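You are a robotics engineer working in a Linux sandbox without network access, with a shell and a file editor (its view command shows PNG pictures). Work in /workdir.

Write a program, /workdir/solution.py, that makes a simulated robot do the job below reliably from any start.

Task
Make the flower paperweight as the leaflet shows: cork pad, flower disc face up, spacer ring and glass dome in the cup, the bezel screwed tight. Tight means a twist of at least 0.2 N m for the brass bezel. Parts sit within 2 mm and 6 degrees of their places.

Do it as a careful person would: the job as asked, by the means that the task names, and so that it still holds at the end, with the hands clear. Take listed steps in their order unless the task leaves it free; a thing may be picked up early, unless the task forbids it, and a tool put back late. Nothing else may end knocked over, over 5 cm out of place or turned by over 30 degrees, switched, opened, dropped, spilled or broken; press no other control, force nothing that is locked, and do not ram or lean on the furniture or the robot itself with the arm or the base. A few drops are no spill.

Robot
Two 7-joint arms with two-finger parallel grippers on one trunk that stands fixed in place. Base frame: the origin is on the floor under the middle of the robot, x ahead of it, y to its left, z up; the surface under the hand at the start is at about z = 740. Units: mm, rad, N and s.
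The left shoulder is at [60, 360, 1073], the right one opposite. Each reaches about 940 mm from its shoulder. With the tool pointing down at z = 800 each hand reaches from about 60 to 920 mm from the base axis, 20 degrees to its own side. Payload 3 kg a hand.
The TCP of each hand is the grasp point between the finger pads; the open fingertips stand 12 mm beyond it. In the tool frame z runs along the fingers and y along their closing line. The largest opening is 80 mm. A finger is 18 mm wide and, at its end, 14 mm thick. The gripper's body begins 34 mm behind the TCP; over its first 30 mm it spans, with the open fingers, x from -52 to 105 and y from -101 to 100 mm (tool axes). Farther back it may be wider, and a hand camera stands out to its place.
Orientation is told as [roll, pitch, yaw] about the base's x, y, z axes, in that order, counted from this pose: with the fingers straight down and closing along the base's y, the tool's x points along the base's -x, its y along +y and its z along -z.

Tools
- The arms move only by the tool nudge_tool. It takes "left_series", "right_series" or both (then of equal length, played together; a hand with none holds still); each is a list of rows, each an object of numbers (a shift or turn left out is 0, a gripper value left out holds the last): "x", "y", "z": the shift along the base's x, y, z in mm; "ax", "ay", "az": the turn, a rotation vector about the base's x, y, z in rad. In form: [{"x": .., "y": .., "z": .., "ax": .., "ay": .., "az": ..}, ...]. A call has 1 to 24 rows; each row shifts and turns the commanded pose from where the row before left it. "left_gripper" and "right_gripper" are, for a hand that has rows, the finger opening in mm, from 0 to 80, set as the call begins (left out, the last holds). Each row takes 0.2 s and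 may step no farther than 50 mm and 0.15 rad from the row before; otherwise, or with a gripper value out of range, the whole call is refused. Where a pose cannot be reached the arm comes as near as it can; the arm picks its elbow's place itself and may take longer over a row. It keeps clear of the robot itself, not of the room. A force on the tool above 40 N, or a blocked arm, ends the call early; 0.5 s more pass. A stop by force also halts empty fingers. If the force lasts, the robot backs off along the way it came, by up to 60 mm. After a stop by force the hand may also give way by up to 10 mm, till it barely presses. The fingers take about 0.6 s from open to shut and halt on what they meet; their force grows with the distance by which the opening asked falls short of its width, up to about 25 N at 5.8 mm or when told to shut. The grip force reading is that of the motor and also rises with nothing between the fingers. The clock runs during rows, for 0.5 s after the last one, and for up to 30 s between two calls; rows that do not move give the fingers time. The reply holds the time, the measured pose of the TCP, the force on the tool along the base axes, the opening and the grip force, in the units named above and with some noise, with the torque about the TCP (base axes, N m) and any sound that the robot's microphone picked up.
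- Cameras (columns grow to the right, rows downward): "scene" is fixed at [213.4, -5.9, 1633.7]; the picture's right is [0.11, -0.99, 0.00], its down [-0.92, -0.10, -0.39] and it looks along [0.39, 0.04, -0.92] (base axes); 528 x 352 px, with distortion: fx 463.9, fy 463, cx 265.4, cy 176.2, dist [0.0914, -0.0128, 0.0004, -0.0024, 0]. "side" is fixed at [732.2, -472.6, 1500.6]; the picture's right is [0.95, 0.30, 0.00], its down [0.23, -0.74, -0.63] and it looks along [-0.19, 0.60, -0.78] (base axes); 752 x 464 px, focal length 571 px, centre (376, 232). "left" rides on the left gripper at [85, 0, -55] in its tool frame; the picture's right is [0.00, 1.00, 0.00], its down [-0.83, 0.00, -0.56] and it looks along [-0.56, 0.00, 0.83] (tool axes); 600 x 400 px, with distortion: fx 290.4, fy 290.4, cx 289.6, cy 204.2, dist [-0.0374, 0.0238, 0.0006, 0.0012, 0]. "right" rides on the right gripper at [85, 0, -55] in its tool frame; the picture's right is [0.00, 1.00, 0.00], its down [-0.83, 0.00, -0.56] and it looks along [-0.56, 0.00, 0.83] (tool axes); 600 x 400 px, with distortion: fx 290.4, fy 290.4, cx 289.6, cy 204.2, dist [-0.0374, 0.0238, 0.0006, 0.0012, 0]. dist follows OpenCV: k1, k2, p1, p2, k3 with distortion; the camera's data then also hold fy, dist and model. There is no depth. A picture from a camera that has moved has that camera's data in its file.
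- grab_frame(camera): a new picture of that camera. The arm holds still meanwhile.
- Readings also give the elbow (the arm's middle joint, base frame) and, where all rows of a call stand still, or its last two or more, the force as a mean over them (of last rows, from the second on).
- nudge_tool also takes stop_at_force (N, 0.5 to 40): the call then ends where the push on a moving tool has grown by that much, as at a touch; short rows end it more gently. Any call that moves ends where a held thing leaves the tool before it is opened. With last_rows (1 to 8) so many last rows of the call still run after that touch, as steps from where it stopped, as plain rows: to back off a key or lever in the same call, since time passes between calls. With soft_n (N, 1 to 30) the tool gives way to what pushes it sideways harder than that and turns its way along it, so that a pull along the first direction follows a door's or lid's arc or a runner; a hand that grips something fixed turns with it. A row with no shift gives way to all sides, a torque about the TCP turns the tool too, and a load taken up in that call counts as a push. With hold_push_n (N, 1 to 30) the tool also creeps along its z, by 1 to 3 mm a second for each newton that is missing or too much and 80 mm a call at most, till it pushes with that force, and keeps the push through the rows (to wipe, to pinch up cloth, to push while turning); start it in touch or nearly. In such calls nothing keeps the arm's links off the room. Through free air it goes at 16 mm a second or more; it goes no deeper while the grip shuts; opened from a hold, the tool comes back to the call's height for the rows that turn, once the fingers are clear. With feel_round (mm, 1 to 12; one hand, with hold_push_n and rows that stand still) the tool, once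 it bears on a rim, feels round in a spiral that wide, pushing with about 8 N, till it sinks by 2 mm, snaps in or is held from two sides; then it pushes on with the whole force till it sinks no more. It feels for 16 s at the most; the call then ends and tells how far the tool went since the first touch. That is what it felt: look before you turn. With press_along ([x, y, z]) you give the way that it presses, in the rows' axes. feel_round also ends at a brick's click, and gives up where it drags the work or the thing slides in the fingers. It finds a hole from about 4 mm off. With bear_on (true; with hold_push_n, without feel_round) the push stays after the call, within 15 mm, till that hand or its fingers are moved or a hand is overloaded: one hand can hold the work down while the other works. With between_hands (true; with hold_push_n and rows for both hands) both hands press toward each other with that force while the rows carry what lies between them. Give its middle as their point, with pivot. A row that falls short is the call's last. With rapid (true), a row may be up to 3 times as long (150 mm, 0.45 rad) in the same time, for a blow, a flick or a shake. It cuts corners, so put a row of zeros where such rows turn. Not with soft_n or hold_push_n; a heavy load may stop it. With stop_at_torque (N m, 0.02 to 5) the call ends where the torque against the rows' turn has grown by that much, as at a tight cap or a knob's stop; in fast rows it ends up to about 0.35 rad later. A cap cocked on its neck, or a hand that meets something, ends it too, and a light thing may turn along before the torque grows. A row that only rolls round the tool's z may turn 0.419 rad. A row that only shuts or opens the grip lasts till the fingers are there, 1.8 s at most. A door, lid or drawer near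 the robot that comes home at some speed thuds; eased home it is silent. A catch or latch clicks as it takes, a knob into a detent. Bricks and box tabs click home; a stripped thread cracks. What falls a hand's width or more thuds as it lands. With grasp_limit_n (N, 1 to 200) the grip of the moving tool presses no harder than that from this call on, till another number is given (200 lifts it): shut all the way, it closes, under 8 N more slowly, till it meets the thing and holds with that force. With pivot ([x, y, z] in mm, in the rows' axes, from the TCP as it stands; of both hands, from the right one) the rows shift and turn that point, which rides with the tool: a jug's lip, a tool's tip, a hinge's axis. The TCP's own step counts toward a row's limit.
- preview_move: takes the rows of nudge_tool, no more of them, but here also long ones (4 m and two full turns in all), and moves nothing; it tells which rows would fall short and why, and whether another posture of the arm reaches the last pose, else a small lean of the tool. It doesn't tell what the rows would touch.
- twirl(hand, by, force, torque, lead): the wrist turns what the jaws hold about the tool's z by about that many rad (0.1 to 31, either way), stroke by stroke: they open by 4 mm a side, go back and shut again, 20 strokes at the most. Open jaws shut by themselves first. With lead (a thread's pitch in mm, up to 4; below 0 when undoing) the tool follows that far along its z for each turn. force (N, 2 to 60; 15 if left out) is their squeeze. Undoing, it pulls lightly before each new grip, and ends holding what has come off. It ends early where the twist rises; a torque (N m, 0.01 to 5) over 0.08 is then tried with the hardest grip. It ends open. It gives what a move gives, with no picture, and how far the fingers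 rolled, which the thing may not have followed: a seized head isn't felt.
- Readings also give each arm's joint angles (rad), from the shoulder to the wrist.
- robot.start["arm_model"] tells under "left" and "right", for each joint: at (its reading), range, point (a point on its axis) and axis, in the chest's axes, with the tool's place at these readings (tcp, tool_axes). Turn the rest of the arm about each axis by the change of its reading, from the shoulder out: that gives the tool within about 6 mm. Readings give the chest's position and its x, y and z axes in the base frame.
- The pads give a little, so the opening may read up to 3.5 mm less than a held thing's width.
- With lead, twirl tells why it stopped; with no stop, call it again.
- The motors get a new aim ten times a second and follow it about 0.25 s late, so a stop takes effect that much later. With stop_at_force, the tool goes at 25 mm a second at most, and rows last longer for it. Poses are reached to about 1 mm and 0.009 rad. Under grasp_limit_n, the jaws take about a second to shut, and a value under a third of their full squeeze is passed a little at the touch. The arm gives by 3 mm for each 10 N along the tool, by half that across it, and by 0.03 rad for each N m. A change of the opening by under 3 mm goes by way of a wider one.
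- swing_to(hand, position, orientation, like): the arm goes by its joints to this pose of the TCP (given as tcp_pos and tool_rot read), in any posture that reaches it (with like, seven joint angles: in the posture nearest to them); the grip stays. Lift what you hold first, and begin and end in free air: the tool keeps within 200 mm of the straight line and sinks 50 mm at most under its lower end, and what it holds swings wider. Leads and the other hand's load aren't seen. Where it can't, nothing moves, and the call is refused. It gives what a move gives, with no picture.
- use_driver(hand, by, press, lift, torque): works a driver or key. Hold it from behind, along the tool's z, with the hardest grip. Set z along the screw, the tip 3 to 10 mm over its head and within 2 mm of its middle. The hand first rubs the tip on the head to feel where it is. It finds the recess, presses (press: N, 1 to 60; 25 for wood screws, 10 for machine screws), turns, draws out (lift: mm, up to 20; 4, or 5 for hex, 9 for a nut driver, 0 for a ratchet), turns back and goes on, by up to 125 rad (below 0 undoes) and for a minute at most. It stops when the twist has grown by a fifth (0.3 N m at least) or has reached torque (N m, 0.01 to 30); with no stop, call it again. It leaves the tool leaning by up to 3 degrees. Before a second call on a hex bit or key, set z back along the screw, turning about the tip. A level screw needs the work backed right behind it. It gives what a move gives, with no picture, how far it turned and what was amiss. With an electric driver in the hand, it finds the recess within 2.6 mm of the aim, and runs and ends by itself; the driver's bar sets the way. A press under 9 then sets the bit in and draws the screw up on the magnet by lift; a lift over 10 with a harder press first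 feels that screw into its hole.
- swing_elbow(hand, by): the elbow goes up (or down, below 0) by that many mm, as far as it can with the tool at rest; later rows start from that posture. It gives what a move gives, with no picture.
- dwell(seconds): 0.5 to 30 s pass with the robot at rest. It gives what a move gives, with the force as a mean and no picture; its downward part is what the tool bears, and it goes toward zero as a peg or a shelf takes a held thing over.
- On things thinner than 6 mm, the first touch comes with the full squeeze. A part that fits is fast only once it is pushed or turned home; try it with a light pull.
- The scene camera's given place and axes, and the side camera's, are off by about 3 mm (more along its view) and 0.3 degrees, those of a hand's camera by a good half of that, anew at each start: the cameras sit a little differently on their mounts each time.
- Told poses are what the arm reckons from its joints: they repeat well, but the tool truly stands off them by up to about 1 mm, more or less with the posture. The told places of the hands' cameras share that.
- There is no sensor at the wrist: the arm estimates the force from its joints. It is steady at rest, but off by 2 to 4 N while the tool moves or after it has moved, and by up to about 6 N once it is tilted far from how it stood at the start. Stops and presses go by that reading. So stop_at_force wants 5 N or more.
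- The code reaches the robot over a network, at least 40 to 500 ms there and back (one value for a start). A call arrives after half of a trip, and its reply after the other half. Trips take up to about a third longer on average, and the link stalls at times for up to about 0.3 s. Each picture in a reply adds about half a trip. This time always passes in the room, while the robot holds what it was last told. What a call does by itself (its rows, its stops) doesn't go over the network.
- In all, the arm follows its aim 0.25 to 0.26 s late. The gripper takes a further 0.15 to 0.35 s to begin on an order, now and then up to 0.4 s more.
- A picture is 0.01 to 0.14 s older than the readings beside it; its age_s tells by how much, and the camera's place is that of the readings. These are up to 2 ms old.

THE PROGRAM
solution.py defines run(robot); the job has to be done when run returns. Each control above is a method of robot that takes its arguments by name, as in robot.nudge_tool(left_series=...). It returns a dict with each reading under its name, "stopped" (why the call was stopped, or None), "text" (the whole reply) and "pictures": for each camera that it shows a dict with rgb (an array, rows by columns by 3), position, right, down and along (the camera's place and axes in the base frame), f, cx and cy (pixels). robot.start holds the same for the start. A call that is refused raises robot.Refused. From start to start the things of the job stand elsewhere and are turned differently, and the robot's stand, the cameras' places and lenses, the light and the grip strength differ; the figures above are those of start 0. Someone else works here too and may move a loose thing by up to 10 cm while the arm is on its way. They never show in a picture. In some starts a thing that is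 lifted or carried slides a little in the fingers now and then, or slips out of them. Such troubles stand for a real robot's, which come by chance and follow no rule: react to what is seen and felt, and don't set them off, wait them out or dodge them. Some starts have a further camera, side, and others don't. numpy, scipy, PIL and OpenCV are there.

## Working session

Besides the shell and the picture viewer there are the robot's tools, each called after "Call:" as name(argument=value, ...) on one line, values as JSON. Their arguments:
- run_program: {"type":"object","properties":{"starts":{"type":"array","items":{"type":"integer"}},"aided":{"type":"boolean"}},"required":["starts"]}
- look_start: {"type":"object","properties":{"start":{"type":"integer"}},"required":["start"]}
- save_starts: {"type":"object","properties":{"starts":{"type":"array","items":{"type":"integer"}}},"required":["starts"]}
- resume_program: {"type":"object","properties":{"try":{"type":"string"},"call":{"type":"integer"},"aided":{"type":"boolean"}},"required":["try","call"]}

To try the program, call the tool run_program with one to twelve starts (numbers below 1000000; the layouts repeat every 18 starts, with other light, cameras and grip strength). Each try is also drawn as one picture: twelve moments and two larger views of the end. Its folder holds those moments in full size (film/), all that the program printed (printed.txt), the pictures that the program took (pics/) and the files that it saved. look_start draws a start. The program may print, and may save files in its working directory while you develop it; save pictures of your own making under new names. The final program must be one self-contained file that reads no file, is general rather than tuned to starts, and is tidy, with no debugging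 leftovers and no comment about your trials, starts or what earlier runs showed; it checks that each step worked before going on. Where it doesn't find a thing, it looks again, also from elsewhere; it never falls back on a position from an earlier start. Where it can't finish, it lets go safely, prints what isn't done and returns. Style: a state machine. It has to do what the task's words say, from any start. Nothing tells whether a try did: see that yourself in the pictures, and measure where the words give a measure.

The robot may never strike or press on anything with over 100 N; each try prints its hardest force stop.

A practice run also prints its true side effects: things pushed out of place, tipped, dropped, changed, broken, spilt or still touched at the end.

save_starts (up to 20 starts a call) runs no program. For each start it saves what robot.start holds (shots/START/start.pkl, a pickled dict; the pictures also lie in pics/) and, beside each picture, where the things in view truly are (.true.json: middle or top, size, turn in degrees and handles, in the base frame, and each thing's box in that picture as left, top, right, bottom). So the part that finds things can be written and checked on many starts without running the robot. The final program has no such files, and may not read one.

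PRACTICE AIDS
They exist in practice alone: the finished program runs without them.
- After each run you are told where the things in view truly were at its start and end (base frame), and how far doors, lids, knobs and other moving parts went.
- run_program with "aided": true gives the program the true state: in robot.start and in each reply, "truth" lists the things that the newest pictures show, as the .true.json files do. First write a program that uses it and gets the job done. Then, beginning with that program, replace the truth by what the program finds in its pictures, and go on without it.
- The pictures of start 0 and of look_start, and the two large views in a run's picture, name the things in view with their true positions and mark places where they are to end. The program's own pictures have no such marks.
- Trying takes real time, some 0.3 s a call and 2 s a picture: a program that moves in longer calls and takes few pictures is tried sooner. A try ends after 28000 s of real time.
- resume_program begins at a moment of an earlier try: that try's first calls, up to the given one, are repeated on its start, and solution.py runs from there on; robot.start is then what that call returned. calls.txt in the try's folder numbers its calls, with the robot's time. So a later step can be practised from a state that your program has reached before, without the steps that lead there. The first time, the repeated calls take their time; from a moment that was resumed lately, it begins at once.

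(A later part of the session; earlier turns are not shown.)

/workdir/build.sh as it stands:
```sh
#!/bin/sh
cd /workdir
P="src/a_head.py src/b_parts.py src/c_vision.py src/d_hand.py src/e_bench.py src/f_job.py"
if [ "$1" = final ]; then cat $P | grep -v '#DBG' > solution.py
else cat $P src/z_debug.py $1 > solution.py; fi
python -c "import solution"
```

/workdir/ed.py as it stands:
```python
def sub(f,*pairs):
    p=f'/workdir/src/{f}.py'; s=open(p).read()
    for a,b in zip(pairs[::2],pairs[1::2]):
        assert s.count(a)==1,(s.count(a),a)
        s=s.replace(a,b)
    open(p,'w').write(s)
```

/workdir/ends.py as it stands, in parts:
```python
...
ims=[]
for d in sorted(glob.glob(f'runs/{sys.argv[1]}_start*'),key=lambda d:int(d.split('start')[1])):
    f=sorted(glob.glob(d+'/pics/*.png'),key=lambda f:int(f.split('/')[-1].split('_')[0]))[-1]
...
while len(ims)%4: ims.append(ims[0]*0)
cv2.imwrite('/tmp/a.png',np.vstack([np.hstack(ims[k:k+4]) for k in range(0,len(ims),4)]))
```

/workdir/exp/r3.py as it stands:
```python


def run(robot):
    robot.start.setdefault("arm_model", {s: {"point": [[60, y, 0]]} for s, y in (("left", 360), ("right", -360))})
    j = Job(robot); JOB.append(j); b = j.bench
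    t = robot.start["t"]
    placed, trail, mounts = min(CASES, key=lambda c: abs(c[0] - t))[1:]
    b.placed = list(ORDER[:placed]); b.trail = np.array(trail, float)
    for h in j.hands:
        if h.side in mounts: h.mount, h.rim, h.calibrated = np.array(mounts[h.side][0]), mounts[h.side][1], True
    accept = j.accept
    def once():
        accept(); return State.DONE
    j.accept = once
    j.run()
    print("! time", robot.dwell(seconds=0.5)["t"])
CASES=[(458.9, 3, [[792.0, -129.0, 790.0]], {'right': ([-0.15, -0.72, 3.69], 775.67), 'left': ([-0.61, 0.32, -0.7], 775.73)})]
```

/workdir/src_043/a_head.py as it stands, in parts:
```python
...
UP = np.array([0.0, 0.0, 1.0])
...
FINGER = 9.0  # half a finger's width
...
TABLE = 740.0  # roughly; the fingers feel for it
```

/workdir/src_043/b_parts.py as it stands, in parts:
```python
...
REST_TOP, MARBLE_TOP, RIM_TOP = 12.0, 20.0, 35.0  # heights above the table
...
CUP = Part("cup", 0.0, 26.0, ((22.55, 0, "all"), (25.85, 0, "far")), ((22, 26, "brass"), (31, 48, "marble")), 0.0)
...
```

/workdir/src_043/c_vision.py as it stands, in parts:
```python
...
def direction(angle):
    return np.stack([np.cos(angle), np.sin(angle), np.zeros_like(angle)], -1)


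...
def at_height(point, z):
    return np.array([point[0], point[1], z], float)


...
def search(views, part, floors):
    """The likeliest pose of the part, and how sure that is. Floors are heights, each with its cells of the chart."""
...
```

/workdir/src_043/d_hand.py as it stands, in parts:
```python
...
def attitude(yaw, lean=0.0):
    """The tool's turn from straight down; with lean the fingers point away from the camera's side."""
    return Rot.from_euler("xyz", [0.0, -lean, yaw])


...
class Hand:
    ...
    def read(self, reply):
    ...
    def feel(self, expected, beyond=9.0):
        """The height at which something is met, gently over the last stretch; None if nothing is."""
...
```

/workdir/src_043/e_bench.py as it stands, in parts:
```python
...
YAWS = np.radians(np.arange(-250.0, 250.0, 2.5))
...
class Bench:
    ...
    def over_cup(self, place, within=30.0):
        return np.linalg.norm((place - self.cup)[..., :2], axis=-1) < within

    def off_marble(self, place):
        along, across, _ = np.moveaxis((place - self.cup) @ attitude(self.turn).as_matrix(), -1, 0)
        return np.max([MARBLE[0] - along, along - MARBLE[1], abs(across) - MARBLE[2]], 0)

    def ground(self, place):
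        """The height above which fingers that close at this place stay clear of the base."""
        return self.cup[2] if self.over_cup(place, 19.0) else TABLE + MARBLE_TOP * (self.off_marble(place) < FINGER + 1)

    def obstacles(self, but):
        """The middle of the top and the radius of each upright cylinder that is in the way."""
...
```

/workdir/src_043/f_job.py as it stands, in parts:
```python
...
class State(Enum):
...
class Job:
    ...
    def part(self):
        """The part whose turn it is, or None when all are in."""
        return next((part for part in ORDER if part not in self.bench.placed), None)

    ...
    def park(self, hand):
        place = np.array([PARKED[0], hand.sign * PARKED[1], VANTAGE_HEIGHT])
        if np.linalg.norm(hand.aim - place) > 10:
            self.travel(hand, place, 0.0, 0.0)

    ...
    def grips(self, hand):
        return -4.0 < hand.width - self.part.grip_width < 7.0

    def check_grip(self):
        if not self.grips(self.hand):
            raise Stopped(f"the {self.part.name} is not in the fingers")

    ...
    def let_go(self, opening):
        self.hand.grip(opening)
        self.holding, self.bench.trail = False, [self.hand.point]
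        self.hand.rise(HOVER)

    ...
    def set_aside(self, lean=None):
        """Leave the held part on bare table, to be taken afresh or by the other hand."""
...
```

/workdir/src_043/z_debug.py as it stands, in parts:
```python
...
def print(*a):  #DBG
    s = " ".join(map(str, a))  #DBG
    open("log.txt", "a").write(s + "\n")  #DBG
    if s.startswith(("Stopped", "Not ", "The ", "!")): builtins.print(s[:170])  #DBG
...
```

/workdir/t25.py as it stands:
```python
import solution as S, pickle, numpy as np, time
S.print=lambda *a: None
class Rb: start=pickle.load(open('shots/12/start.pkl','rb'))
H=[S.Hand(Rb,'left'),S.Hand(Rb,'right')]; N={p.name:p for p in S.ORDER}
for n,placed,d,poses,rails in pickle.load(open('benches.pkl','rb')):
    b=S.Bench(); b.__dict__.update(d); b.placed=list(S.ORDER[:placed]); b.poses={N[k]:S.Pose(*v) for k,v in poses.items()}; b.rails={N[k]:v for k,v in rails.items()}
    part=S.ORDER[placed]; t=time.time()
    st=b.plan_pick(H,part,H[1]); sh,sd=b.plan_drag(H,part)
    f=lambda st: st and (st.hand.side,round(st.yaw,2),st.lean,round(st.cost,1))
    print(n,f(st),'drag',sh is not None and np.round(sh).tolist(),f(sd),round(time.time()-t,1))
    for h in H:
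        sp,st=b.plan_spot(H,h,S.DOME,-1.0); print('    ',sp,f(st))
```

```bash
cd /workdir; python - <<'E'
from ed import sub
sub('a_head','from copy import copy\n','from contextlib import suppress\nfrom copy import copy\n')
sub('e_bench',
'''    def ground(self, place):
        """The height above which fingers that close at this place stay clear of the base."""
        return self.cup[2] if self.over_cup(place, 19.0) else TABLE + MARBLE_TOP * (self.off_marble(place) < FINGER + 1)
''','''    def ground(self, point, yaw, width):
        """The height above which fingers that close there, to that width, stay clear of the base."""
        pads = point + attitude(yaw).apply(list(product((-FINGER, 0, FINGER), (-width / 2, width / 2), (0,))))
        return self.cup[2] if self.over_cup(pads, CUP.radius + 1).any() else TABLE + MARBLE_TOP * (self.off_marble(pads) < 1).any()

    def failed_yaws(self, part):
        return [yaw for place, yaw in self.misses if np.linalg.norm((place - self.poses[part].place)[:2]) < 10]
''',
'''        self.blocked = []  # places and yaws where the fingers met something
''','''        self.misses = []  # places and yaws where the fingers met something, or didn't get the part
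''',
'''        for place, yaw in self.blocked:
            if np.linalg.norm((place - pose.place)[:2]) < 10:
                cost += 8 * (np.cos(2 * (YAWS - yaw)) > 0.5)
''','''        for yaw in self.failed_yaws(part):
            cost += 8 * (np.cos(2 * (YAWS - yaw)) > 0.5)
''',
'''        point = pose.place + part.grip_height * UP
        if pose.leans:  # the fingers feel their way down past what it leans on
            prop = self.cup[2] if self.over_cup(point) else TABLE + MARBLE_TOP
            point = at_height(point + 6 * direction(pose.downhill), max(point[2], prop))
''','''        point = pose.place + part.grip_height * UP + 6 * pose.leans * direction(pose.downhill)
''',
'''        for top, radius in self.obstacles(but):
            x, y, z =''','''        gropes = but in self.poses and self.poses[but].leans  # the fingers feel their way past what it leans on
        for top, radius in self.obstacles(but):
            x, y, z =''',
''' | (top[2] < point[2] + 2)
''',''' | (top[2] < point[2] + 2) | gropes
''')
sub('f_job',
'self.bench.ground(point) + 1.5)','self.bench.ground(point, hand.yaw, self.part.grip_width) + 1.5)',
'''            bench.blocked.append((pose.place, stance.yaw))
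''','''            bench.misses.append((pose.place, stance.yaw))
''',
'''        self.holding = True
        self.check_grip()
        del bench''','''        self.holding = True
        if not self.grips(hand):
            bench.misses.append((pose.place, stance.yaw))
            return State.RECOVER
        del bench''',
'''        if plans[0] is None:
''','''        if plans[0] is None or len(bench.failed_yaws(self.part)) > 1:
''',
'''        if hand.feel(start[2] + self.part.height, beyond=self.part.height + 4) is not None:
''','''        self.bench.misses.clear()
        top = start[2] + self.part.height
        if hand.feel(top, beyond=top - TABLE + 4) is not None:
''',
'''        try:
            if self.holding and self.set_aside() is not State.CHOOSE:
                self.hand.feel(TABLE)
                self.let_go(80.0)
            for hand in sorted(self.hands, key=lambda hand: hand.aim[2]):
                self.park(hand)
        except Stopped as stop:
            print(f"Stopped while withdrawing: {stop}")
''','''        with suppress(Stopped):
            if self.holding and self.set_aside() is not State.CHOOSE:
                self.hand.feel(TABLE)
                self.let_go(80.0)
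        self.holding = False
        for hand in sorted(self.hands, key=lambda hand: hand.aim[2]):
            try:
                self.park(hand)
            except Stopped as stop:
                print(f"The {hand.side} hand didn't reach its parking place: {stop}")
''',
'''TRIES = {State.SURVEY: 10, State.CHOOSE: 20, State.PICK: 12, State.PLACE: 12, State.ORIENT: 12, State.SCREW: 40, State.UNDO: 2}
''','''TRIES = {  # for each part; any other state may be entered 8 times
    State.SURVEY: 14,
    State.CHOOSE: 24,
    State.PICK: 16,
    State.PLACE: 16,
    State.CHECK: 12,
    State.ORIENT: 12,
    State.SCREW: 40,
    State.UNDO: 2,
    State.RECOVER: 12,
}
''','TRIES.get(state, 6)','TRIES.get(state, 8)')
E
grep -n "blocked" src/*.py; sed -i 's/b.__dict__.update(d)/b.__dict__.update(d); b.misses=[]/' t25.py; ./build.sh; python t25.py | grep drag
python - <<'E'
import glob,re
acc=[];rej=[]
for f in glob.glob('/workdir/runs/0[34]*/log.txt')+glob.glob('/workdir/runs/029*/log.txt'):
    for m in re.finditer(r'CHECK spacer ring.*?\n((?:   .*\n)*)',open(f).read()):
        b=m.group(1); s=re.search(r'see spacer ring ([\d.]+) .*\n   above seat (\S+)',b)
        if s: (acc if abs(float(s.group(2)))<1.6 else rej).append((float(s.group(1)),float(s.group(2))))
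print(len(acc),sorted(acc)[:8]); print(len(rej),sorted(rej)[-8:])
E
for s in 6 15; do awk '/! drop/{buf=""} {buf=buf $0 "\n"} END{printf "%s", buf}' runs/044_start$s/log.txt | grep -m1 "   look"; done; python mkres.py 044_6:21 044_15:30 035_17:$(awk '/! drop/{buf=""} {buf=buf $0 "\n"} END{printf "%s", buf}' runs/035_start17/log.txt | grep -m1 "   look" | awk '{print $2}'); ./build.sh exp/r3.py
```

```text
1 None drag [[733.0, -78.0, 740.0], [700.0, -69.0, 740.0]] ('right', np.float64(0.39), 0.0, np.float64(0.0)) 0.1
11 ('right', np.float64(0.39), 0.18, np.float64(5.3)) drag [[790.0, -46.0, 740.0], [760.0, -28.0, 740.0]] ('right', np.float64(0.48), 0.18, np.float64(5.0)) 0.1
13 ('right', np.float64(0.22), 0.0, np.float64(0.1)) drag [[703.0, -18.0, 740.0], [668.0, -18.0, 740.0]] ('right', np.float64(0.31), 0.0, np.float64(0.1)) 0.1
4 None drag [[818.0, 29.0, 750.0], [800.0, 59.0, 750.0]] ('left', np.float64(-0.52), 0.34, np.float64(9.2)) 0.1
28 [(1.0, 0.1), (1.0, 0.28), (1.0, 0.29), (1.0, 0.32), (1.0, 0.35), (1.0, 0.37), (1.0, 0.41), (1.0, 0.42)]
43 [(0.54, -inf), (0.54, -inf), (0.54, -inf), (0.55, -inf), (0.57, -inf), (0.58, -inf), (0.6, -inf), (0.66, 3.55)]
   look 21 left
   look 30 left
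044_start6 call 129 (283.0, 2, [[626.0, -45.0, 785.0], [646.0, 50.0, 784.0]], {'left': ([0.88, 0.41, -0.63], 775.28)})
044_start15 call 165 (390.2, 2, [[664.0, -176.0, 785.0], [687.0, -45.0, 784.0]], {'left': ([1.11, 1.28, 1.49], 775.4), 'right': ([-0.52, 0.84, 0.43], 775.29)})
035_start17 call 228 (443.5, 2, [[618.0, 0.0, 785.0], [649.0, 62.0, 785.0]], {'left': ([0.88, -1.15, -2.02], 775.66), 'right': ([0.5, 0.85, -0.53], 775.93)})
```

```bash
cd /workdir; python - <<'E'
import glob,re
acc=[];rej=[]
for f in glob.glob('/workdir/runs/0[34]*/log.txt')+glob.glob('/workdir/runs/02[4-9]*/log.txt'):
    for m in re.finditer(r'CHECK brass bezel.*?\n((?:   .*\n)*)',open(f).read()):
        b=m.group(1); s=re.search(r'see brass bezel ([\d.]+) .*\n   above seat (\S+)',b)
        if s: (acc if abs(float(s.group(2)))<2.5 else rej).append((float(s.group(1)),float(s.group(2))))
print(len(acc),sorted(acc)[:8]); print(len(rej),sorted(rej)[-8:])
E
```

```text
34 [(0.67, 1.06), (0.71, 0.77), (0.76, 0.19), (0.77, 0.04), (0.77, 0.62), (0.83, 1.27), (0.85, 0.38), (0.85, 0.56)]
20 [(0.29, -inf), (0.31, -inf), (0.38, -inf), (0.5, -inf), (0.59, -inf), (0.6, -inf), (0.72, 6.79), (0.73, 4.0)]
```

Call:
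resume_program(try="044_start6", call=129)

```text
start 6: the program ran to its end; ended at 413 s after 51 calls; force stops 0; side effects: none; picture: runs/045_start6/film.png
truly, at the start (base frame, mm): marble base middle [640.0, -26.0, 757.0], turned 53.0 degrees; cork pad middle [603.0, 225.0, 754.0], turned -103.0 degrees; flower disc middle [530.0, 243.0, 753.0], turned -103.0 degrees; spacer ring middle [675.0, 208.0, 753.0], turned -103.0 degrees; glass dome middle [527.0, 113.0, 755.0], turned -100.0 degrees; brass bezel middle [514.0, -54.0, 746.0], turned 132.0 degrees; letter t block middle [630.0, -270.0, 752.0], turned -93.0 degrees; fern block middle [706.0, -305.0, 752.0], turned -88.0 degrees; letter h block middle [635.0, -335.0, 752.0], turned -86.0 degrees; letter n block middle [560.0, -335.0, 752.0], turned -92.0 degrees; disc rest middle [603.0, 225.0, 746.0], turned -103.0 degrees; leaflet middle [850.0, 43.0, 873.0], turned -90.0 degrees; type chase middle [650.0, -480.0, 747.0], turned -90.0 degrees; leaflet middle [847.0, -480.0, 873.0], turned -90.0 degrees
truly, at the end (base frame, mm): marble base middle [641.0, -26.0, 757.0], turned 53.0 degrees; cork pad middle [626.0, -45.0, 765.0], turned -99.0 degrees; flower disc middle [627.0, -46.0, 769.0], turned 50.0 degrees; spacer ring middle [627.0, -46.0, 772.0], turned -112.0 degrees; glass dome middle [527.0, 113.0, 755.0], turned -100.0 degrees; brass bezel middle [514.0, -54.0, 746.0], turned 132.0 degrees; letter n block middle [560.0, -335.0, 752.0], turned -92.0 degrees; type chase middle [650.0, -480.0, 747.0], turned -90.0 degrees; letter h block middle [635.0, -335.0, 752.0], turned -86.0 degrees; letter t block middle [630.0, -270.0, 752.0], turned -93.0 degrees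; disc rest middle [603.0, 225.0, 746.0], turned -103.0 degrees; fern block middle [706.0, -305.0, 752.0], turned -88.0 degrees; daisy block middle [706.0, -645.0, 752.0], turned -88.0 degrees; leaflet middle [847.0, -480.0, 873.0], turned -90.0 degrees
The paperweight is assembled; its bezel is down on its seat and withstands a twist of 0.28 N m.
! time 412.3
```

Call:
resume_program(try="044_start15", call=165)

```text
start 15: the program ran to its end; ended at 524 s after 50 calls; force stops 0; side effects: none; picture: runs/046_start15/film.png
truly, at the start (base frame, mm): marble base middle [676.0, -198.0, 757.0], turned -67.0 degrees; cork pad middle [650.0, 190.0, 754.0], turned -98.0 degrees; flower disc middle [575.0, 200.0, 753.0], turned -98.0 degrees; spacer ring middle [724.0, 179.0, 753.0], turned -98.0 degrees; glass dome middle [691.0, -64.0, 755.0], turned -122.0 degrees; brass bezel middle [567.0, 80.0, 746.0], turned 137.0 degrees; letter n block middle [610.0, -385.0, 752.0], turned -92.0 degrees; letter t block middle [680.0, -320.0, 752.0], turned -93.0 degrees; letter h block middle [685.0, -385.0, 752.0], turned -86.0 degrees; fern block middle [756.0, -355.0, 752.0], turned -88.0 degrees; type chase middle [700.0, -530.0, 747.0], turned -90.0 degrees; disc rest middle [650.0, 190.0, 746.0], turned -98.0 degrees; leaflet middle [897.0, -530.0, 873.0], turned -90.0 degrees
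truly, at the end (base frame, mm): marble base middle [676.0, -198.0, 757.0], turned -67.0 degrees; cork pad middle [667.0, -177.0, 765.0], turned -126.0 degrees; flower disc middle [666.0, -176.0, 769.0], turned -64.0 degrees; spacer ring middle [667.0, -176.0, 772.0], turned -119.0 degrees; glass dome middle [691.0, -64.0, 755.0], turned -122.0 degrees; brass bezel middle [567.0, 80.0, 746.0], turned 137.0 degrees; letter n block middle [610.0, -385.0, 752.0], turned -92.0 degrees; letter h block middle [685.0, -385.0, 752.0], turned -86.0 degrees; letter t block middle [680.0, -320.0, 752.0], turned -93.0 degrees; type chase middle [700.0, -530.0, 747.0], turned -90.0 degrees; fern block middle [756.0, -355.0, 752.0], turned -88.0 degrees; disc rest middle [650.0, 190.0, 746.0], turned -98.0 degrees
The paperweight is assembled; its bezel is down on its seat and withstands a twist of 0.28 N m.
! time 524.0
```

Call:
resume_program(try="035_start17", call=228)

```text
start 17: the program ran to its end; ended at 644 s after 66 calls; force stops 0; side effects: none; picture: runs/047_start17/film.png
truly, at the start (base frame, mm): marble base middle [586.0, 67.0, 757.0], turned -106.0 degrees; cork pad middle [670.0, 218.0, 754.0], turned -72.0 degrees; flower disc middle [598.0, 195.0, 753.0], turned -72.0 degrees; spacer ring middle [741.0, 241.0, 753.0], turned -72.0 degrees; glass dome middle [663.0, -132.0, 755.0], turned -137.0 degrees; brass bezel middle [556.0, -122.0, 746.0], turned 170.0 degrees; disc rest middle [670.0, 218.0, 746.0], turned -72.0 degrees; letter n block middle [610.0, -335.0, 752.0], turned -92.0 degrees; letter t block middle [680.0, -270.0, 752.0], turned -93.0 degrees; letter h block middle [685.0, -335.0, 752.0], turned -86.0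 degrees; fern block middle [756.0, -305.0, 752.0], turned -88.0 degrees
truly, at the end (base frame, mm): marble base middle [612.0, -23.0, 757.0], turned -106.0 degrees; cork pad middle [619.0, 0.0, 765.0], turned -63.0 degrees; flower disc middle [619.0, 0.0, 769.0], turned -106.0 degrees; spacer ring middle [618.0, 1.0, 772.0], turned -106.0 degrees; glass dome middle [663.0, -132.0, 755.0], turned -137.0 degrees; brass bezel middle [556.0, -122.0, 746.0], turned 170.0 degrees; letter n block middle [610.0, -335.0, 752.0], turned -92.0 degrees; type chase middle [700.0, -480.0, 747.0], turned -90.0 degrees; letter h block middle [685.0, -335.0, 752.0], turned -86.0 degrees; letter t block middle [680.0, -270.0, 752.0], turned -93.0 degrees; disc rest middle [670.0, 218.0, 746.0], turned -72.0 degrees; fern block middle [756.0, -305.0, 752.0], turned -88.0 degrees; daisy block middle [756.0, -645.0, 752.0], turned -88.0 degrees
Stopped in SET_ASIDE: stopped in row 17 (left hand): the held thing left the tool; the commanded pose is now the measured one
The paperweight is assembled; its bezel is down on its seat and withstands a twist of 0.28 N m.
! time 643.6
```

```bash
cd /workdir; rm -rf src_047; cp -r src src_047; ./build.sh final; cp solution.py final_048.py; grep -c "DBG\|pickle\|open(" solution.py; grep -n "print(" solution.py | cut -c1-170; awk 'length>140' solution.py
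```

```text
0
995:                print(f"Stopped in {state.name}: {stop}")
1001:            print(f"The paperweight is assembled; its bezel is down on its seat and withstands a twist of {TIGHT} N m.")
1004:            print(f"Not finished, as {self.trouble}: {', '.join(undone + ['the bezel is not tight'])}.")
1128:                print(f"The {hand.side} hand didn't reach its parking place: {stop}")
```

Call:
run_program(starts=[78,79,80,81,82,83,84,85,86,87,88,89])

```text
start 78: the program ran to its end; ended at 564 s after 276 calls; force stops 0; side effects: none; picture: runs/048_start78/film.png
truly, at the start (base frame, mm): marble base middle [640.0, -26.0, 757.0], turned 53.0 degrees; cork pad middle [603.0, 225.0, 754.0], turned -103.0 degrees; flower disc middle [530.0, 243.0, 753.0], turned -103.0 degrees; spacer ring middle [675.0, 208.0, 753.0], turned -103.0 degrees; glass dome middle [527.0, 113.0, 755.0], turned -100.0 degrees; brass bezel middle [514.0, -54.0, 746.0], turned 132.0 degrees; letter t block middle [630.0, -270.0, 752.0], turned -93.0 degrees; fern block middle [706.0, -305.0, 752.0], turned -88.0 degrees; letter h block middle [635.0, -335.0, 752.0], turned -86.0 degrees; letter n block middle [560.0, -335.0, 752.0], turned -92.0 degrees; leaflet middle [850.0, 43.0, 873.0], turned -90.0 degrees; disc rest middle [603.0, 225.0, 746.0], turned -103.0 degrees; type chase middle [650.0, -480.0, 747.0], turned -90.0 degrees; leaflet middle [847.0, -480.0, 873.0], turned -90.0 degrees
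truly, at the end (base frame, mm): marble base middle [641.0, -26.0, 757.0], turned 53.0 degrees; cork pad middle [626.0, -46.0, 765.0], turned -103.0 degrees; flower disc middle [627.0, -46.0, 769.0], turned 53.0 degrees; spacer ring middle [626.0, -46.0, 772.0], turned -104.0 degrees; glass dome middle [627.0, -45.0, 788.0], turned -106.0 degrees; brass bezel middle [626.0, -45.0, 775.0], turned 132.0 degrees; letter n block middle [560.0, -335.0, 752.0], turned -92.0 degrees; type chase middle [650.0, -480.0, 747.0], turned -90.0 degrees; letter h block middle [635.0, -335.0, 752.0], turned -86.0 degrees; letter t block middle [630.0, -270.0, 752.0], turned -93.0 degrees; disc rest middle [603.0, 225.0, 746.0], turned -103.0 degrees; fern block middle [706.0, -305.0, 752.0], turned -88.0 degrees; daisy block middle [706.0, -645.0, 752.0], turned -88.0 degrees; leaflet middle [847.0, -480.0, 873.0], turned -90.0 degrees
Stopped in PLACE: stopped in row 7 (left hand): the held thing left the tool; the commanded pose is now the measured one
The paperweight is assembled; its bezel is down on its seat and withstands a twist of 0.28 N m.

start 79: the program ran to its end; ended at 473 s after 272 calls; force stops 0; side effects: none; picture: runs/048_start79/film.png
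truly, at the start (base frame, mm): marble base middle [607.0, 10.0, 757.0], turned 32.0 degrees; cork pad middle [642.0, 161.0, 754.0], turned -89.0 degrees; flower disc middle [567.0, 160.0, 753.0], turned -89.0 degrees; spacer ring middle [717.0, 162.0, 753.0], turned -89.0 degrees; glass dome middle [723.0, -98.0, 755.0], turned 12.0 degrees; brass bezel middle [694.0, -225.0, 746.0], turned 153.0 degrees; disc rest middle [642.0, 161.0, 746.0], turned -89.0 degrees; letter t block middle [680.0, -320.0, 752.0], turned -93.0 degrees; letter n block middle [610.0, -385.0, 752.0], turned -92.0 degrees; letter h block middle [685.0, -385.0, 752.0], turned -86.0 degrees; fern block middle [756.0, -355.0, 752.0], turned -88.0 degrees; leaflet middle [894.0, 10.0, 873.0], turned -90.0 degrees; type chase middle [700.0, -530.0, 747.0], turned -90.0 degrees; leaflet middle [897.0, -530.0, 873.0], turned -90.0 degrees
truly, at the end (base frame, mm): marble base middle [655.0, 30.0, 757.0], turned 31.0 degrees; cork pad middle [634.0, 19.0, 765.0], turned -90.0 degrees; flower disc middle [635.0, 18.0, 769.0], turned 32.0 degrees; spacer ring middle [634.0, 19.0, 772.0], turned -90.0 degrees; glass dome middle [634.0, 18.0, 788.0], turned 10.0 degrees; brass bezel middle [634.0, 18.0, 775.0], turned 158.0 degrees; letter n block middle [610.0, -385.0, 752.0], turned -92.0 degrees; letter h block middle [685.0, -385.0, 752.0], turned -86.0 degrees; letter t block middle [680.0, -320.0, 752.0], turned -93.0 degrees; type chase middle [700.0, -530.0, 747.0], turned -90.0 degrees; fern block middle [756.0, -355.0, 752.0], turned -88.0 degrees; disc rest middle [642.0, 161.0, 746.0], turned -89.0 degrees
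The paperweight is assembled; its bezel is down on its seat and withstands a twist of 0.28 N m.

start 80: the program ran to its end; ended at 445 s after 265 calls; force stops 0; side effects: none; picture: runs/048_start80/film.png
truly, at the start (base frame, mm): marble base middle [696.0, 112.0, 757.0], turned -129.0 degrees; cork pad middle [716.0, 252.0, 754.0], turned -76.0 degrees; flower disc middle [643.0, 234.0, 753.0], turned -76.0 degrees; spacer ring middle [788.0, 271.0, 753.0], turned -76.0 degrees; glass dome middle [763.0, -44.0, 755.0], turned 77.0 degrees; brass bezel middle [642.0, -18.0, 746.0], turned -141.0 degrees; letter n block middle [660.0, -285.0, 752.0], turned -92.0 degrees; letter t block middle [730.0, -220.0, 752.0], turned -93.0 degrees; letter h block middle [735.0, -285.0, 752.0], turned -86.0 degrees; fern block middle [806.0, -255.0, 752.0], turned -88.0 degrees; disc rest middle [716.0, 252.0, 746.0], turned -76.0 degrees; type chase middle [750.0, -430.0, 747.0], turned -90.0 degrees
truly, at the end (base frame, mm): marble base middle [699.0, 112.0, 757.0], turned -131.0 degrees; cork pad middle [714.0, 130.0, 765.0], turned -77.0 degrees; flower disc middle [715.0, 130.0, 769.0], turned -130.0 degrees; spacer ring middle [714.0, 130.0, 772.0], turned -78.0 degrees; glass dome middle [715.0, 130.0, 788.0], turned 75.0 degrees; brass bezel middle [714.0, 130.0, 775.0], turned -139.0 degrees; letter n block middle [660.0, -285.0, 752.0], turned -92.0 degrees; type chase middle [750.0, -430.0, 747.0], turned -90.0 degrees; letter h block middle [735.0, -285.0, 752.0], turned -86.0 degrees; disc rest middle [716.0, 252.0, 746.0], turned -76.0 degrees; letter t block middle [730.0, -220.0, 752.0], turned -93.0 degrees
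The paperweight is assembled; its bezel is down on its seat and withstands a twist of 0.28 N m.

start 81: the program ran to its end; ended at 571 s after 277 calls; force stops 0; side effects: none; picture: runs/048_start81/film.png
truly, at the start (base frame, mm): marble base middle [633.0, 8.0, 757.0], turned -133.0 degrees; cork pad middle [647.0, 174.0, 754.0], turned -88.0 degrees; flower disc middle [572.0, 171.0, 753.0], turned -88.0 degrees; spacer ring middle [722.0, 176.0, 753.0], turned -88.0 degrees; glass dome middle [748.0, -139.0, 755.0], turned -77.0 degrees; brass bezel middle [579.0, -184.0, 746.0], turned -72.0 degrees; disc rest middle [647.0, 174.0, 746.0], turned -88.0 degrees; letter t block middle [680.0, -320.0, 752.0], turned -93.0 degrees; letter n block middle [610.0, -385.0, 752.0], turned -92.0 degrees; letter h block middle [685.0, -385.0, 752.0], turned -86.0 degrees; fern block middle [756.0, -355.0, 752.0], turned -88.0 degrees; type chase middle [700.0, -530.0, 747.0], turned -90.0 degrees
truly, at the end (base frame, mm): marble base middle [636.0, 7.0, 757.0], turned -135.0 degrees; cork pad middle [653.0, 23.0, 765.0], turned -90.0 degrees; flower disc middle [654.0, 24.0, 769.0], turned -137.0 degrees; spacer ring middle [653.0, 24.0, 772.0], turned -92.0 degrees; glass dome middle [653.0, 23.0, 788.0], turned -86.0 degrees; brass bezel middle [653.0, 24.0, 775.0], turned -73.0 degrees; letter n block middle [610.0, -385.0, 752.0], turned -92.0 degrees; letter h block middle [685.0, -385.0, 752.0], turned -86.0 degrees; letter t block middle [680.0, -320.0, 752.0], turned -93.0 degrees; type chase middle [700.0, -530.0, 747.0], turned -90.0 degrees; fern block middle [756.0, -355.0, 752.0], turned -88.0 degrees; disc rest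 middle [647.0, 174.0, 746.0], turned -88.0 degrees
The paperweight is assembled; its bezel is down on its seat and withstands a twist of 0.28 N m.

start 82: the program ran to its end; ended at 604 s after 327 calls; force stops 0; side effects: none; picture: runs/048_start82/film.png
truly, at the start (base frame, mm): marble base middle [773.0, -24.0, 757.0], turned -93.0 degrees; cork pad middle [705.0, 193.0, 754.0], turned -74.0 degrees; flower disc middle [633.0, 172.0, 753.0], turned -74.0 degrees; spacer ring middle [777.0, 214.0, 753.0], turned -74.0 degrees; glass dome middle [629.0, 48.0, 755.0], turned -71.0 degrees; brass bezel middle [745.0, -141.0, 746.0], turned 66.0 degrees; disc rest middle [705.0, 193.0, 746.0], turned -74.0 degrees; letter t block middle [730.0, -320.0, 752.0], turned -93.0 degrees; letter n block middle [660.0, -385.0, 752.0], turned -92.0 degrees; letter h block middle [735.0, -385.0, 752.0], turned -86.0 degrees
truly, at the end (base frame, mm): marble base middle [783.0, 33.0, 757.0], turned -94.0 degrees; cork pad middle [785.0, 57.0, 765.0], turned -75.0 degrees; flower disc middle [784.0, 56.0, 769.0], turned -93.0 degrees; spacer ring middle [784.0, 57.0, 772.0], turned -66.0 degrees; glass dome middle [784.0, 57.0, 788.0], turned -73.0 degrees; brass bezel middle [784.0, 57.0, 775.0], turned 61.0 degrees; letter n block middle [660.0, -385.0, 752.0], turned -92.0 degrees; letter h block middle [735.0, -385.0, 752.0], turned -86.0 degrees; letter t block middle [730.0, -320.0, 752.0], turned -93.0 degrees; type chase middle [750.0, -530.0, 747.0], turned -90.0 degrees; disc rest middle [705.0, 193.0, 746.0], turned -74.0 degrees; fern block middle [806.0, -355.0, 752.0], turned -88.0 degrees
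Stopped in PLACE: stopped in row 6 (left hand): the held thing left the tool; the commanded pose is now the measured one
Stopped in PLACE: stopped in row 4 (right hand): the held thing left the tool; the commanded pose is now the measured one
The paperweight is assembled; its bezel is down on its seat and withstands a twist of 0.28 N m.

start 83: the program ran to its end; ended at 508 s after 284 calls; force stops 0; side effects: none; picture: runs/048_start83/film.png
truly, at the start (base frame, mm): marble base middle [718.0, -118.0, 757.0], turned -144.0 degrees; cork pad middle [712.0, 200.0, 754.0], turned -76.0 degrees; flower disc middle [639.0, 182.0, 753.0], turned -76.0 degrees; spacer ring middle [785.0, 218.0, 753.0], turned -76.0 degrees; glass dome middle [729.0, 13.0, 755.0], turned -114.0 degrees; brass bezel middle [629.0, 77.0, 746.0], turned 137.0 degrees; letter n block middle [660.0, -335.0, 752.0], turned -92.0 degrees; letter t block middle [730.0, -270.0, 752.0], turned -93.0 degrees; letter h block middle [735.0, -335.0, 752.0], turned -86.0 degrees; disc rest middle [712.0, 200.0, 746.0], turned -76.0 degrees; fern block middle [806.0, -305.0, 752.0], turned -88.0 degrees; type chase middle [750.0, -480.0, 747.0], turned -90.0 degrees; leaflet middle [947.0, -480.0, 873.0], turned -90.0 degrees
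truly, at the end (base frame, mm): marble base middle [720.0, -117.0, 757.0], turned -145.0 degrees; cork pad middle [740.0, -103.0, 765.0], turned -124.0 degrees; flower disc middle [739.0, -103.0, 769.0], turned -146.0 degrees; spacer ring middle [740.0, -103.0, 772.0], turned -120.0 degrees; glass dome middle [740.0, -104.0, 788.0], turned -114.0 degrees; brass bezel middle [739.0, -103.0, 775.0], turned 136.0 degrees; letter n block middle [660.0, -335.0, 752.0], turned -92.0 degrees; type chase middle [750.0, -480.0, 747.0], turned -90.0 degrees; letter h block middle [735.0, -335.0, 752.0], turned -86.0 degrees; letter t block middle [730.0, -270.0, 752.0], turned -93.0 degrees; disc rest middle [712.0, 200.0, 746.0], turned -76.0 degrees
The paperweight is assembled; its bezel is down on its seat and withstands a twist of 0.28 N m.

start 84: the program ran to its end; ended at 460 s after 242 calls; force stops 0; side effects: none; picture: runs/048_start84/film.png
truly, at the start (base frame, mm): marble base middle [579.0, -271.0, 757.0], turned -7.0 degrees; cork pad middle [621.0, 63.0, 754.0], turned -69.0 degrees; flower disc middle [550.0, 37.0, 753.0], turned -69.0 degrees; spacer ring middle [691.0, 89.0, 753.0], turned -69.0 degrees; glass dome middle [607.0, -68.0, 755.0], turned 48.0 degrees; brass bezel middle [513.0, -143.0, 746.0], turned -126.0 degrees; disc rest middle [621.0, 63.0, 746.0], turned -69.0 degrees; leaflet middle [844.0, -40.0, 873.0], turned -90.0 degrees; letter n block middle [560.0, -435.0, 752.0], turned -92.0 degrees; letter t block middle [630.0, -370.0, 752.0], turned -93.0 degrees; letter h block middle [635.0, -435.0, 752.0], turned -86.0 degrees; fern block middle [706.0, -405.0, 752.0], turned -88.0 degrees; type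 chase middle [650.0, -580.0, 747.0], turned -90.0 degrees
truly, at the end (base frame, mm): marble base middle [580.0, -271.0, 757.0], turned -7.0 degrees; cork pad middle [556.0, -269.0, 765.0], turned -70.0 degrees; flower disc middle [556.0, -269.0, 769.0], turned -8.0 degrees; spacer ring middle [556.0, -269.0, 772.0], turned -70.0 degrees; glass dome middle [557.0, -269.0, 788.0], turned 46.0 degrees; brass bezel middle [556.0, -268.0, 775.0], turned -126.0 degrees; letter n block middle [560.0, -435.0, 752.0], turned -92.0 degrees; letter h block middle [635.0, -435.0, 752.0], turned -86.0 degrees; letter t block middle [630.0, -370.0, 752.0], turned -93.0 degrees; type chase middle [650.0, -580.0, 747.0], turned -90.0 degrees; fern block middle [706.0, -405.0, 752.0], turned -88.0 degrees; leaflet middle [847.0, -580.0, 873.0], turned -90.0 degrees
The paperweight is assembled; its bezel is down on its seat and withstands a twist of 0.28 N m.

start 85: the program ran to its end; ended at 596 s after 308 calls; force stops 0; side effects: none; picture: runs/048_start85/film.png
truly, at the start (base frame, mm): marble base middle [573.0, -43.0, 757.0], turned 143.0 degrees; cork pad middle [596.0, 140.0, 754.0], turned -62.0 degrees; flower disc middle [530.0, 104.0, 753.0], turned -62.0 degrees; spacer ring middle [662.0, 176.0, 753.0], turned -62.0 degrees; glass dome middle [503.0, -194.0, 755.0], turned -147.0 degrees; brass bezel middle [699.0, -215.0, 746.0], turned -96.0 degrees; disc rest middle [596.0, 140.0, 746.0], turned -62.0 degrees; letter t block middle [630.0, -320.0, 752.0], turned -93.0 degrees; letter h block middle [635.0, -385.0, 752.0], turned -86.0 degrees; letter n block middle [560.0, -385.0, 752.0], turned -92.0 degrees; fern block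 middle [706.0, -355.0, 752.0], turned -88.0 degrees; leaflet middle [844.0, 10.0, 873.0], turned -90.0 degrees; type chase middle [650.0, -530.0, 747.0], turned -90.0 degrees; leaflet middle [847.0, -530.0, 873.0], turned -90.0 degrees
truly, at the end (base frame, mm): marble base middle [574.0, -41.0, 757.0], turned 143.0 degrees; cork pad middle [593.0, -56.0, 765.0], turned -57.0 degrees; flower disc middle [594.0, -56.0, 769.0], turned 143.0 degrees; spacer ring middle [594.0, -56.0, 772.0], turned -61.0 degrees; glass dome middle [594.0, -56.0, 788.0], turned -148.0 degrees; brass bezel middle [593.0, -56.0, 775.0], turned -91.0 degrees; letter n block middle [560.0, -385.0, 752.0], turned -92.0 degrees; letter h block middle [635.0, -385.0, 752.0], turned -86.0 degrees; type chase middle [650.0, -530.0, 747.0], turned -90.0 degrees; letter t block middle [630.0, -320.0, 752.0], turned -93.0 degrees; fern block middle [706.0, -355.0, 752.0], turned -88.0 degrees; disc rest middle [596.0, 140.0, 746.0], turned -62.0 degrees; daisy block middle [706.0, -695.0, 752.0], turned -88.0 degrees; leaflet middle [847.0, -530.0, 873.0], turned -90.0 degrees
Stopped in PLACE: stopped in row 10 (left hand): the held thing left the tool; the commanded pose is now the measured one
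Stopped in PLACE: stopped in row 7 (right hand): the held thing left the tool; the commanded pose is now the measured one
The paperweight is assembled; its bezel is down on its seat and withstands a twist of 0.28 N m.

start 86: the program ran to its end; ended at 487 s after 245 calls; force stops 0; side effects: none; picture: runs/048_start86/film.png
truly, at the start (base frame, mm): marble base middle [757.0, -105.0, 757.0], turned -62.0 degrees; cork pad middle [769.0, 71.0, 754.0], turned -73.0 degrees; flower disc middle [697.0, 49.0, 753.0], turned -73.0 degrees; spacer ring middle [840.0, 93.0, 753.0], turned -73.0 degrees; glass dome middle [710.0, -251.0, 755.0], turned -34.0 degrees; brass bezel middle [640.0, -125.0, 746.0], turned 45.0 degrees; disc rest middle [769.0, 71.0, 746.0], turned -73.0 degrees; letter n block middle [710.0, -435.0, 752.0], turned -92.0 degrees; letter t block middle [780.0, -370.0, 752.0], turned -93.0 degrees; letter h block middle [785.0, -435.0, 752.0], turned -86.0 degrees; fern block middle [856.0, -405.0, 752.0], turned -88.0 degrees
truly, at the end (base frame, mm): marble base middle [758.0, -104.0, 757.0], turned -63.0 degrees; cork pad middle [748.0, -83.0, 765.0], turned -122.0 degrees; flower disc middle [748.0, -82.0, 769.0], turned -63.0 degrees; spacer ring middle [747.0, -82.0, 772.0], turned -108.0 degrees; glass dome middle [748.0, -82.0, 788.0], turned -35.0 degrees; brass bezel middle [747.0, -82.0, 775.0], turned 44.0 degrees; letter n block middle [710.0, -435.0, 752.0], turned -92.0 degrees; letter h block middle [785.0, -435.0, 752.0], turned -86.0 degrees; letter t block middle [780.0, -370.0, 752.0], turned -93.0 degrees
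The paperweight is assembled; its bezel is down on its seat and withstands a twist of 0.28 N m.

start 87: the program ran to its end; ended at 555 s after 288 calls; force stops 0; side effects: none; picture: runs/048_start87/film.png
truly, at the start (base frame, mm): marble base middle [676.0, -198.0, 757.0], turned -67.0 degrees; cork pad middle [650.0, 190.0, 754.0], turned -98.0 degrees; flower disc middle [575.0, 200.0, 753.0], turned -98.0 degrees; spacer ring middle [724.0, 179.0, 753.0], turned -98.0 degrees; glass dome middle [691.0, -64.0, 755.0], turned -122.0 degrees; brass bezel middle [567.0, 80.0, 746.0], turned 137.0 degrees; disc rest middle [650.0, 190.0, 746.0], turned -98.0 degrees; letter n block middle [610.0, -385.0, 752.0], turned -92.0 degrees; letter t block middle [680.0, -320.0, 752.0], turned -93.0 degrees; letter h block middle [685.0, -385.0, 752.0], turned -86.0 degrees; fern block middle [756.0, -355.0, 752.0], turned -88.0 degrees; leaflet middle [894.0, 10.0, 873.0], turned -90.0 degrees; type chase middle [700.0, -530.0, 747.0], turned -90.0 degrees
truly, at the end (base frame, mm): marble base middle [678.0, -199.0, 757.0], turned -68.0 degrees; cork pad middle [669.0, -176.0, 765.0], turned -128.0 degrees; flower disc middle [669.0, -176.0, 769.0], turned -67.0 degrees; spacer ring middle [669.0, -176.0, 772.0], turned -142.0 degrees; glass dome middle [669.0, -176.0, 788.0], turned -120.0 degrees; brass bezel middle [669.0, -176.0, 775.0], turned 137.0 degrees; letter n block middle [610.0, -385.0, 752.0], turned -92.0 degrees; letter h block middle [685.0, -385.0, 752.0], turned -86.0 degrees; letter t block middle [680.0, -320.0, 752.0], turned -93.0 degrees; type chase middle [700.0, -530.0, 747.0], turned -90.0 degrees;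 fern block middle [756.0, -355.0, 752.0], turned -88.0 degrees; disc rest middle [650.0, 190.0, 746.0], turned -98.0 degrees
Stopped in PLACE: stopped in row 4 (right hand): the held thing left the tool; the commanded pose is now the measured one
Stopped in PLACE: stopped in row 1 (right hand): the held thing left the tool; the commanded pose is now the measured one
The paperweight is assembled; its bezel is down on its seat and withstands a twist of 0.28 N m.

start 88: the program ran to its end; ended at 428 s after 242 calls; force stops 0; side effects: none; picture: runs/048_start88/film.png
truly, at the start (base frame, mm): marble base middle [747.0, 90.0, 757.0], turned 101.0 degrees; cork pad middle [760.0, 229.0, 754.0], turned -96.0 degrees; flower disc middle [686.0, 236.0, 753.0], turned -96.0 degrees; spacer ring middle [835.0, 221.0, 753.0], turned -96.0 degrees; glass dome middle [840.0, -110.0, 755.0], turned 62.0 degrees; brass bezel middle [693.0, -32.0, 746.0], turned -140.0 degrees; letter n block middle [710.0, -285.0, 752.0], turned -92.0 degrees; letter t block middle [780.0, -220.0, 752.0], turned -93.0 degrees; letter h block middle [785.0, -285.0, 752.0], turned -86.0 degrees; fern block middle [856.0, -255.0, 752.0], turned -88.0 degrees; disc rest middle [760.0, 229.0, 746.0], turned -96.0 degrees
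truly, at the end (base frame, mm): marble base middle [748.0, 90.0, 757.0], turned 101.0 degrees; cork pad middle [752.0, 66.0, 765.0], turned -96.0 degrees; flower disc middle [753.0, 66.0, 769.0], turned 102.0 degrees; spacer ring middle [752.0, 66.0, 772.0], turned -96.0 degrees; glass dome middle [753.0, 66.0, 788.0], turned 74.0 degrees; brass bezel middle [752.0, 66.0, 775.0], turned -140.0 degrees; letter n block middle [710.0, -285.0, 752.0], turned -92.0 degrees; type chase middle [800.0, -430.0, 747.0], turned -90.0 degrees; letter h block middle [785.0, -285.0, 752.0], turned -86.0 degrees
The paperweight is assembled; its bezel is down on its seat and withstands a twist of 0.28 N m.

start 89: the program ran to its end; ended at 474 s after 271 calls; force stops 0; side effects: none; picture: runs/048_start89/film.png
truly, at the start (base frame, mm): marble base middle [586.0, 67.0, 757.0], turned -106.0 degrees; cork pad middle [670.0, 218.0, 754.0], turned -72.0 degrees; flower disc middle [598.0, 195.0, 753.0], turned -72.0 degrees; spacer ring middle [741.0, 241.0, 753.0], turned -72.0 degrees; glass dome middle [663.0, -132.0, 755.0], turned -137.0 degrees; brass bezel middle [556.0, -122.0, 746.0], turned 170.0 degrees; disc rest middle [670.0, 218.0, 746.0], turned -72.0 degrees; letter t block middle [680.0, -270.0, 752.0], turned -93.0 degrees; letter n block middle [610.0, -335.0, 752.0], turned -92.0 degrees; letter h block middle [685.0, -335.0, 752.0], turned -86.0 degrees; fern block middle [756.0, -305.0, 752.0], turned -88.0 degrees
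truly, at the end (base frame, mm): marble base middle [587.0, 68.0, 757.0], turned -107.0 degrees; cork pad middle [594.0, 90.0, 765.0], turned -64.0 degrees; flower disc middle [594.0, 90.0, 769.0], turned -106.0 degrees; spacer ring middle [595.0, 91.0, 772.0], turned -73.0 degrees; glass dome middle [595.0, 91.0, 788.0], turned -138.0 degrees; brass bezel middle [594.0, 91.0, 775.0], turned 170.0 degrees; letter n block middle [610.0, -335.0, 752.0], turned -92.0 degrees; type chase middle [700.0, -480.0, 747.0], turned -90.0 degrees; letter h block middle [685.0, -335.0, 752.0], turned -86.0 degrees; letter t block middle [680.0, -270.0, 752.0], turned -93.0 degrees; disc rest middle [670.0, 218.0, 746.0], turned -72.0 degrees; fern block middle [756.0, -305.0, 752.0], turned -88.0 degrees; daisy block middle [756.0, -645.0, 752.0], turned -88.0 degrees
Stopped in PLACE: stopped in row 3 (left hand): the held thing left the tool; the commanded pose is now the measured one
The paperweight is assembled; its bezel is down on its seat and withstands a twist of 0.28 N m.
```

```bash
cd /workdir; ls exp; cat > faces.py <<'E'
import sys,glob,cv2,numpy as np
ims=[]
for d in sorted(glob.glob(f'runs/{sys.argv[1]}_start*'),key=lambda d:int(d.split('start')[1])):
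    im=cv2.imread(sorted(glob.glob(d+'/film/*.png'))[-1]); f=np.log(im.astype(np.float32)+8)
    red,blue=f[...,2]-f[...,1],f[...,0]-f[...,1]
    pur=cv2.blur(((red>.35)&(blue>.3)).astype(np.float32),(7,7)); br=cv2.blur(((red-blue>.6)&(f[...,1]>4.4)).astype(np.float32),(25,25)); tb=cv2.blur((blue-red>.35).astype(np.float32),(71,71))
    y,x=np.unravel_index((pur*br*tb*tb).argmax(),pur.shape)
    c=cv2.resize(cv2.getRectSubPix(im,(80,70),(float(x),float(y))),None,fx=4,fy=4,interpolation=cv2.INTER_CUBIC)
    cv2.putText(c,d.split('start')[1],(5,18),0,.6,(0,0,255),2); ims.append(c)
while len(ims)%4: ims.append(ims[0]*0)
cv2.imwrite('/tmp/a.png',np.vstack([np.hstack(ims[k:k+4]) for k in range(0,len(ims),4)]))
E
python faces.py 048; for s in 78 84 88; do tail -8 runs/048_start$s/calls.txt | tr '\n' ';'; echo; done
```

```text
d1.py
d2.py
d3.py
drop.py
drop2.py
f.py
h.py
r1.py
r2.py
r3.py
s1.py
shape.py
t.py
t1.py
t2.py
269 548.7 s nudge_tool;270 550.9 s nudge_tool;271 552.8 s nudge_tool;272 554.6 s nudge_tool;273 556.1 s nudge_tool;274 557.4 s nudge_tool;275 559.1 s nudge_tool;276 563.5 s nudge_tool;
235 447.6 s nudge_tool;236 449.7 s nudge_tool;237 451.5 s nudge_tool;238 453.2 s nudge_tool;239 454.4 s nudge_tool;240 455.4 s nudge_tool;241 456.9 s nudge_tool;242 459.6 s nudge_tool;
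235 415.0 s nudge_tool;236 416.7 s nudge_tool;237 418.3 s nudge_tool;238 419.9 s nudge_tool;239 422.0 s nudge_tool;240 423.0 s nudge_tool;241 424.1 s nudge_tool;242 427.9 s nudge_tool;
```

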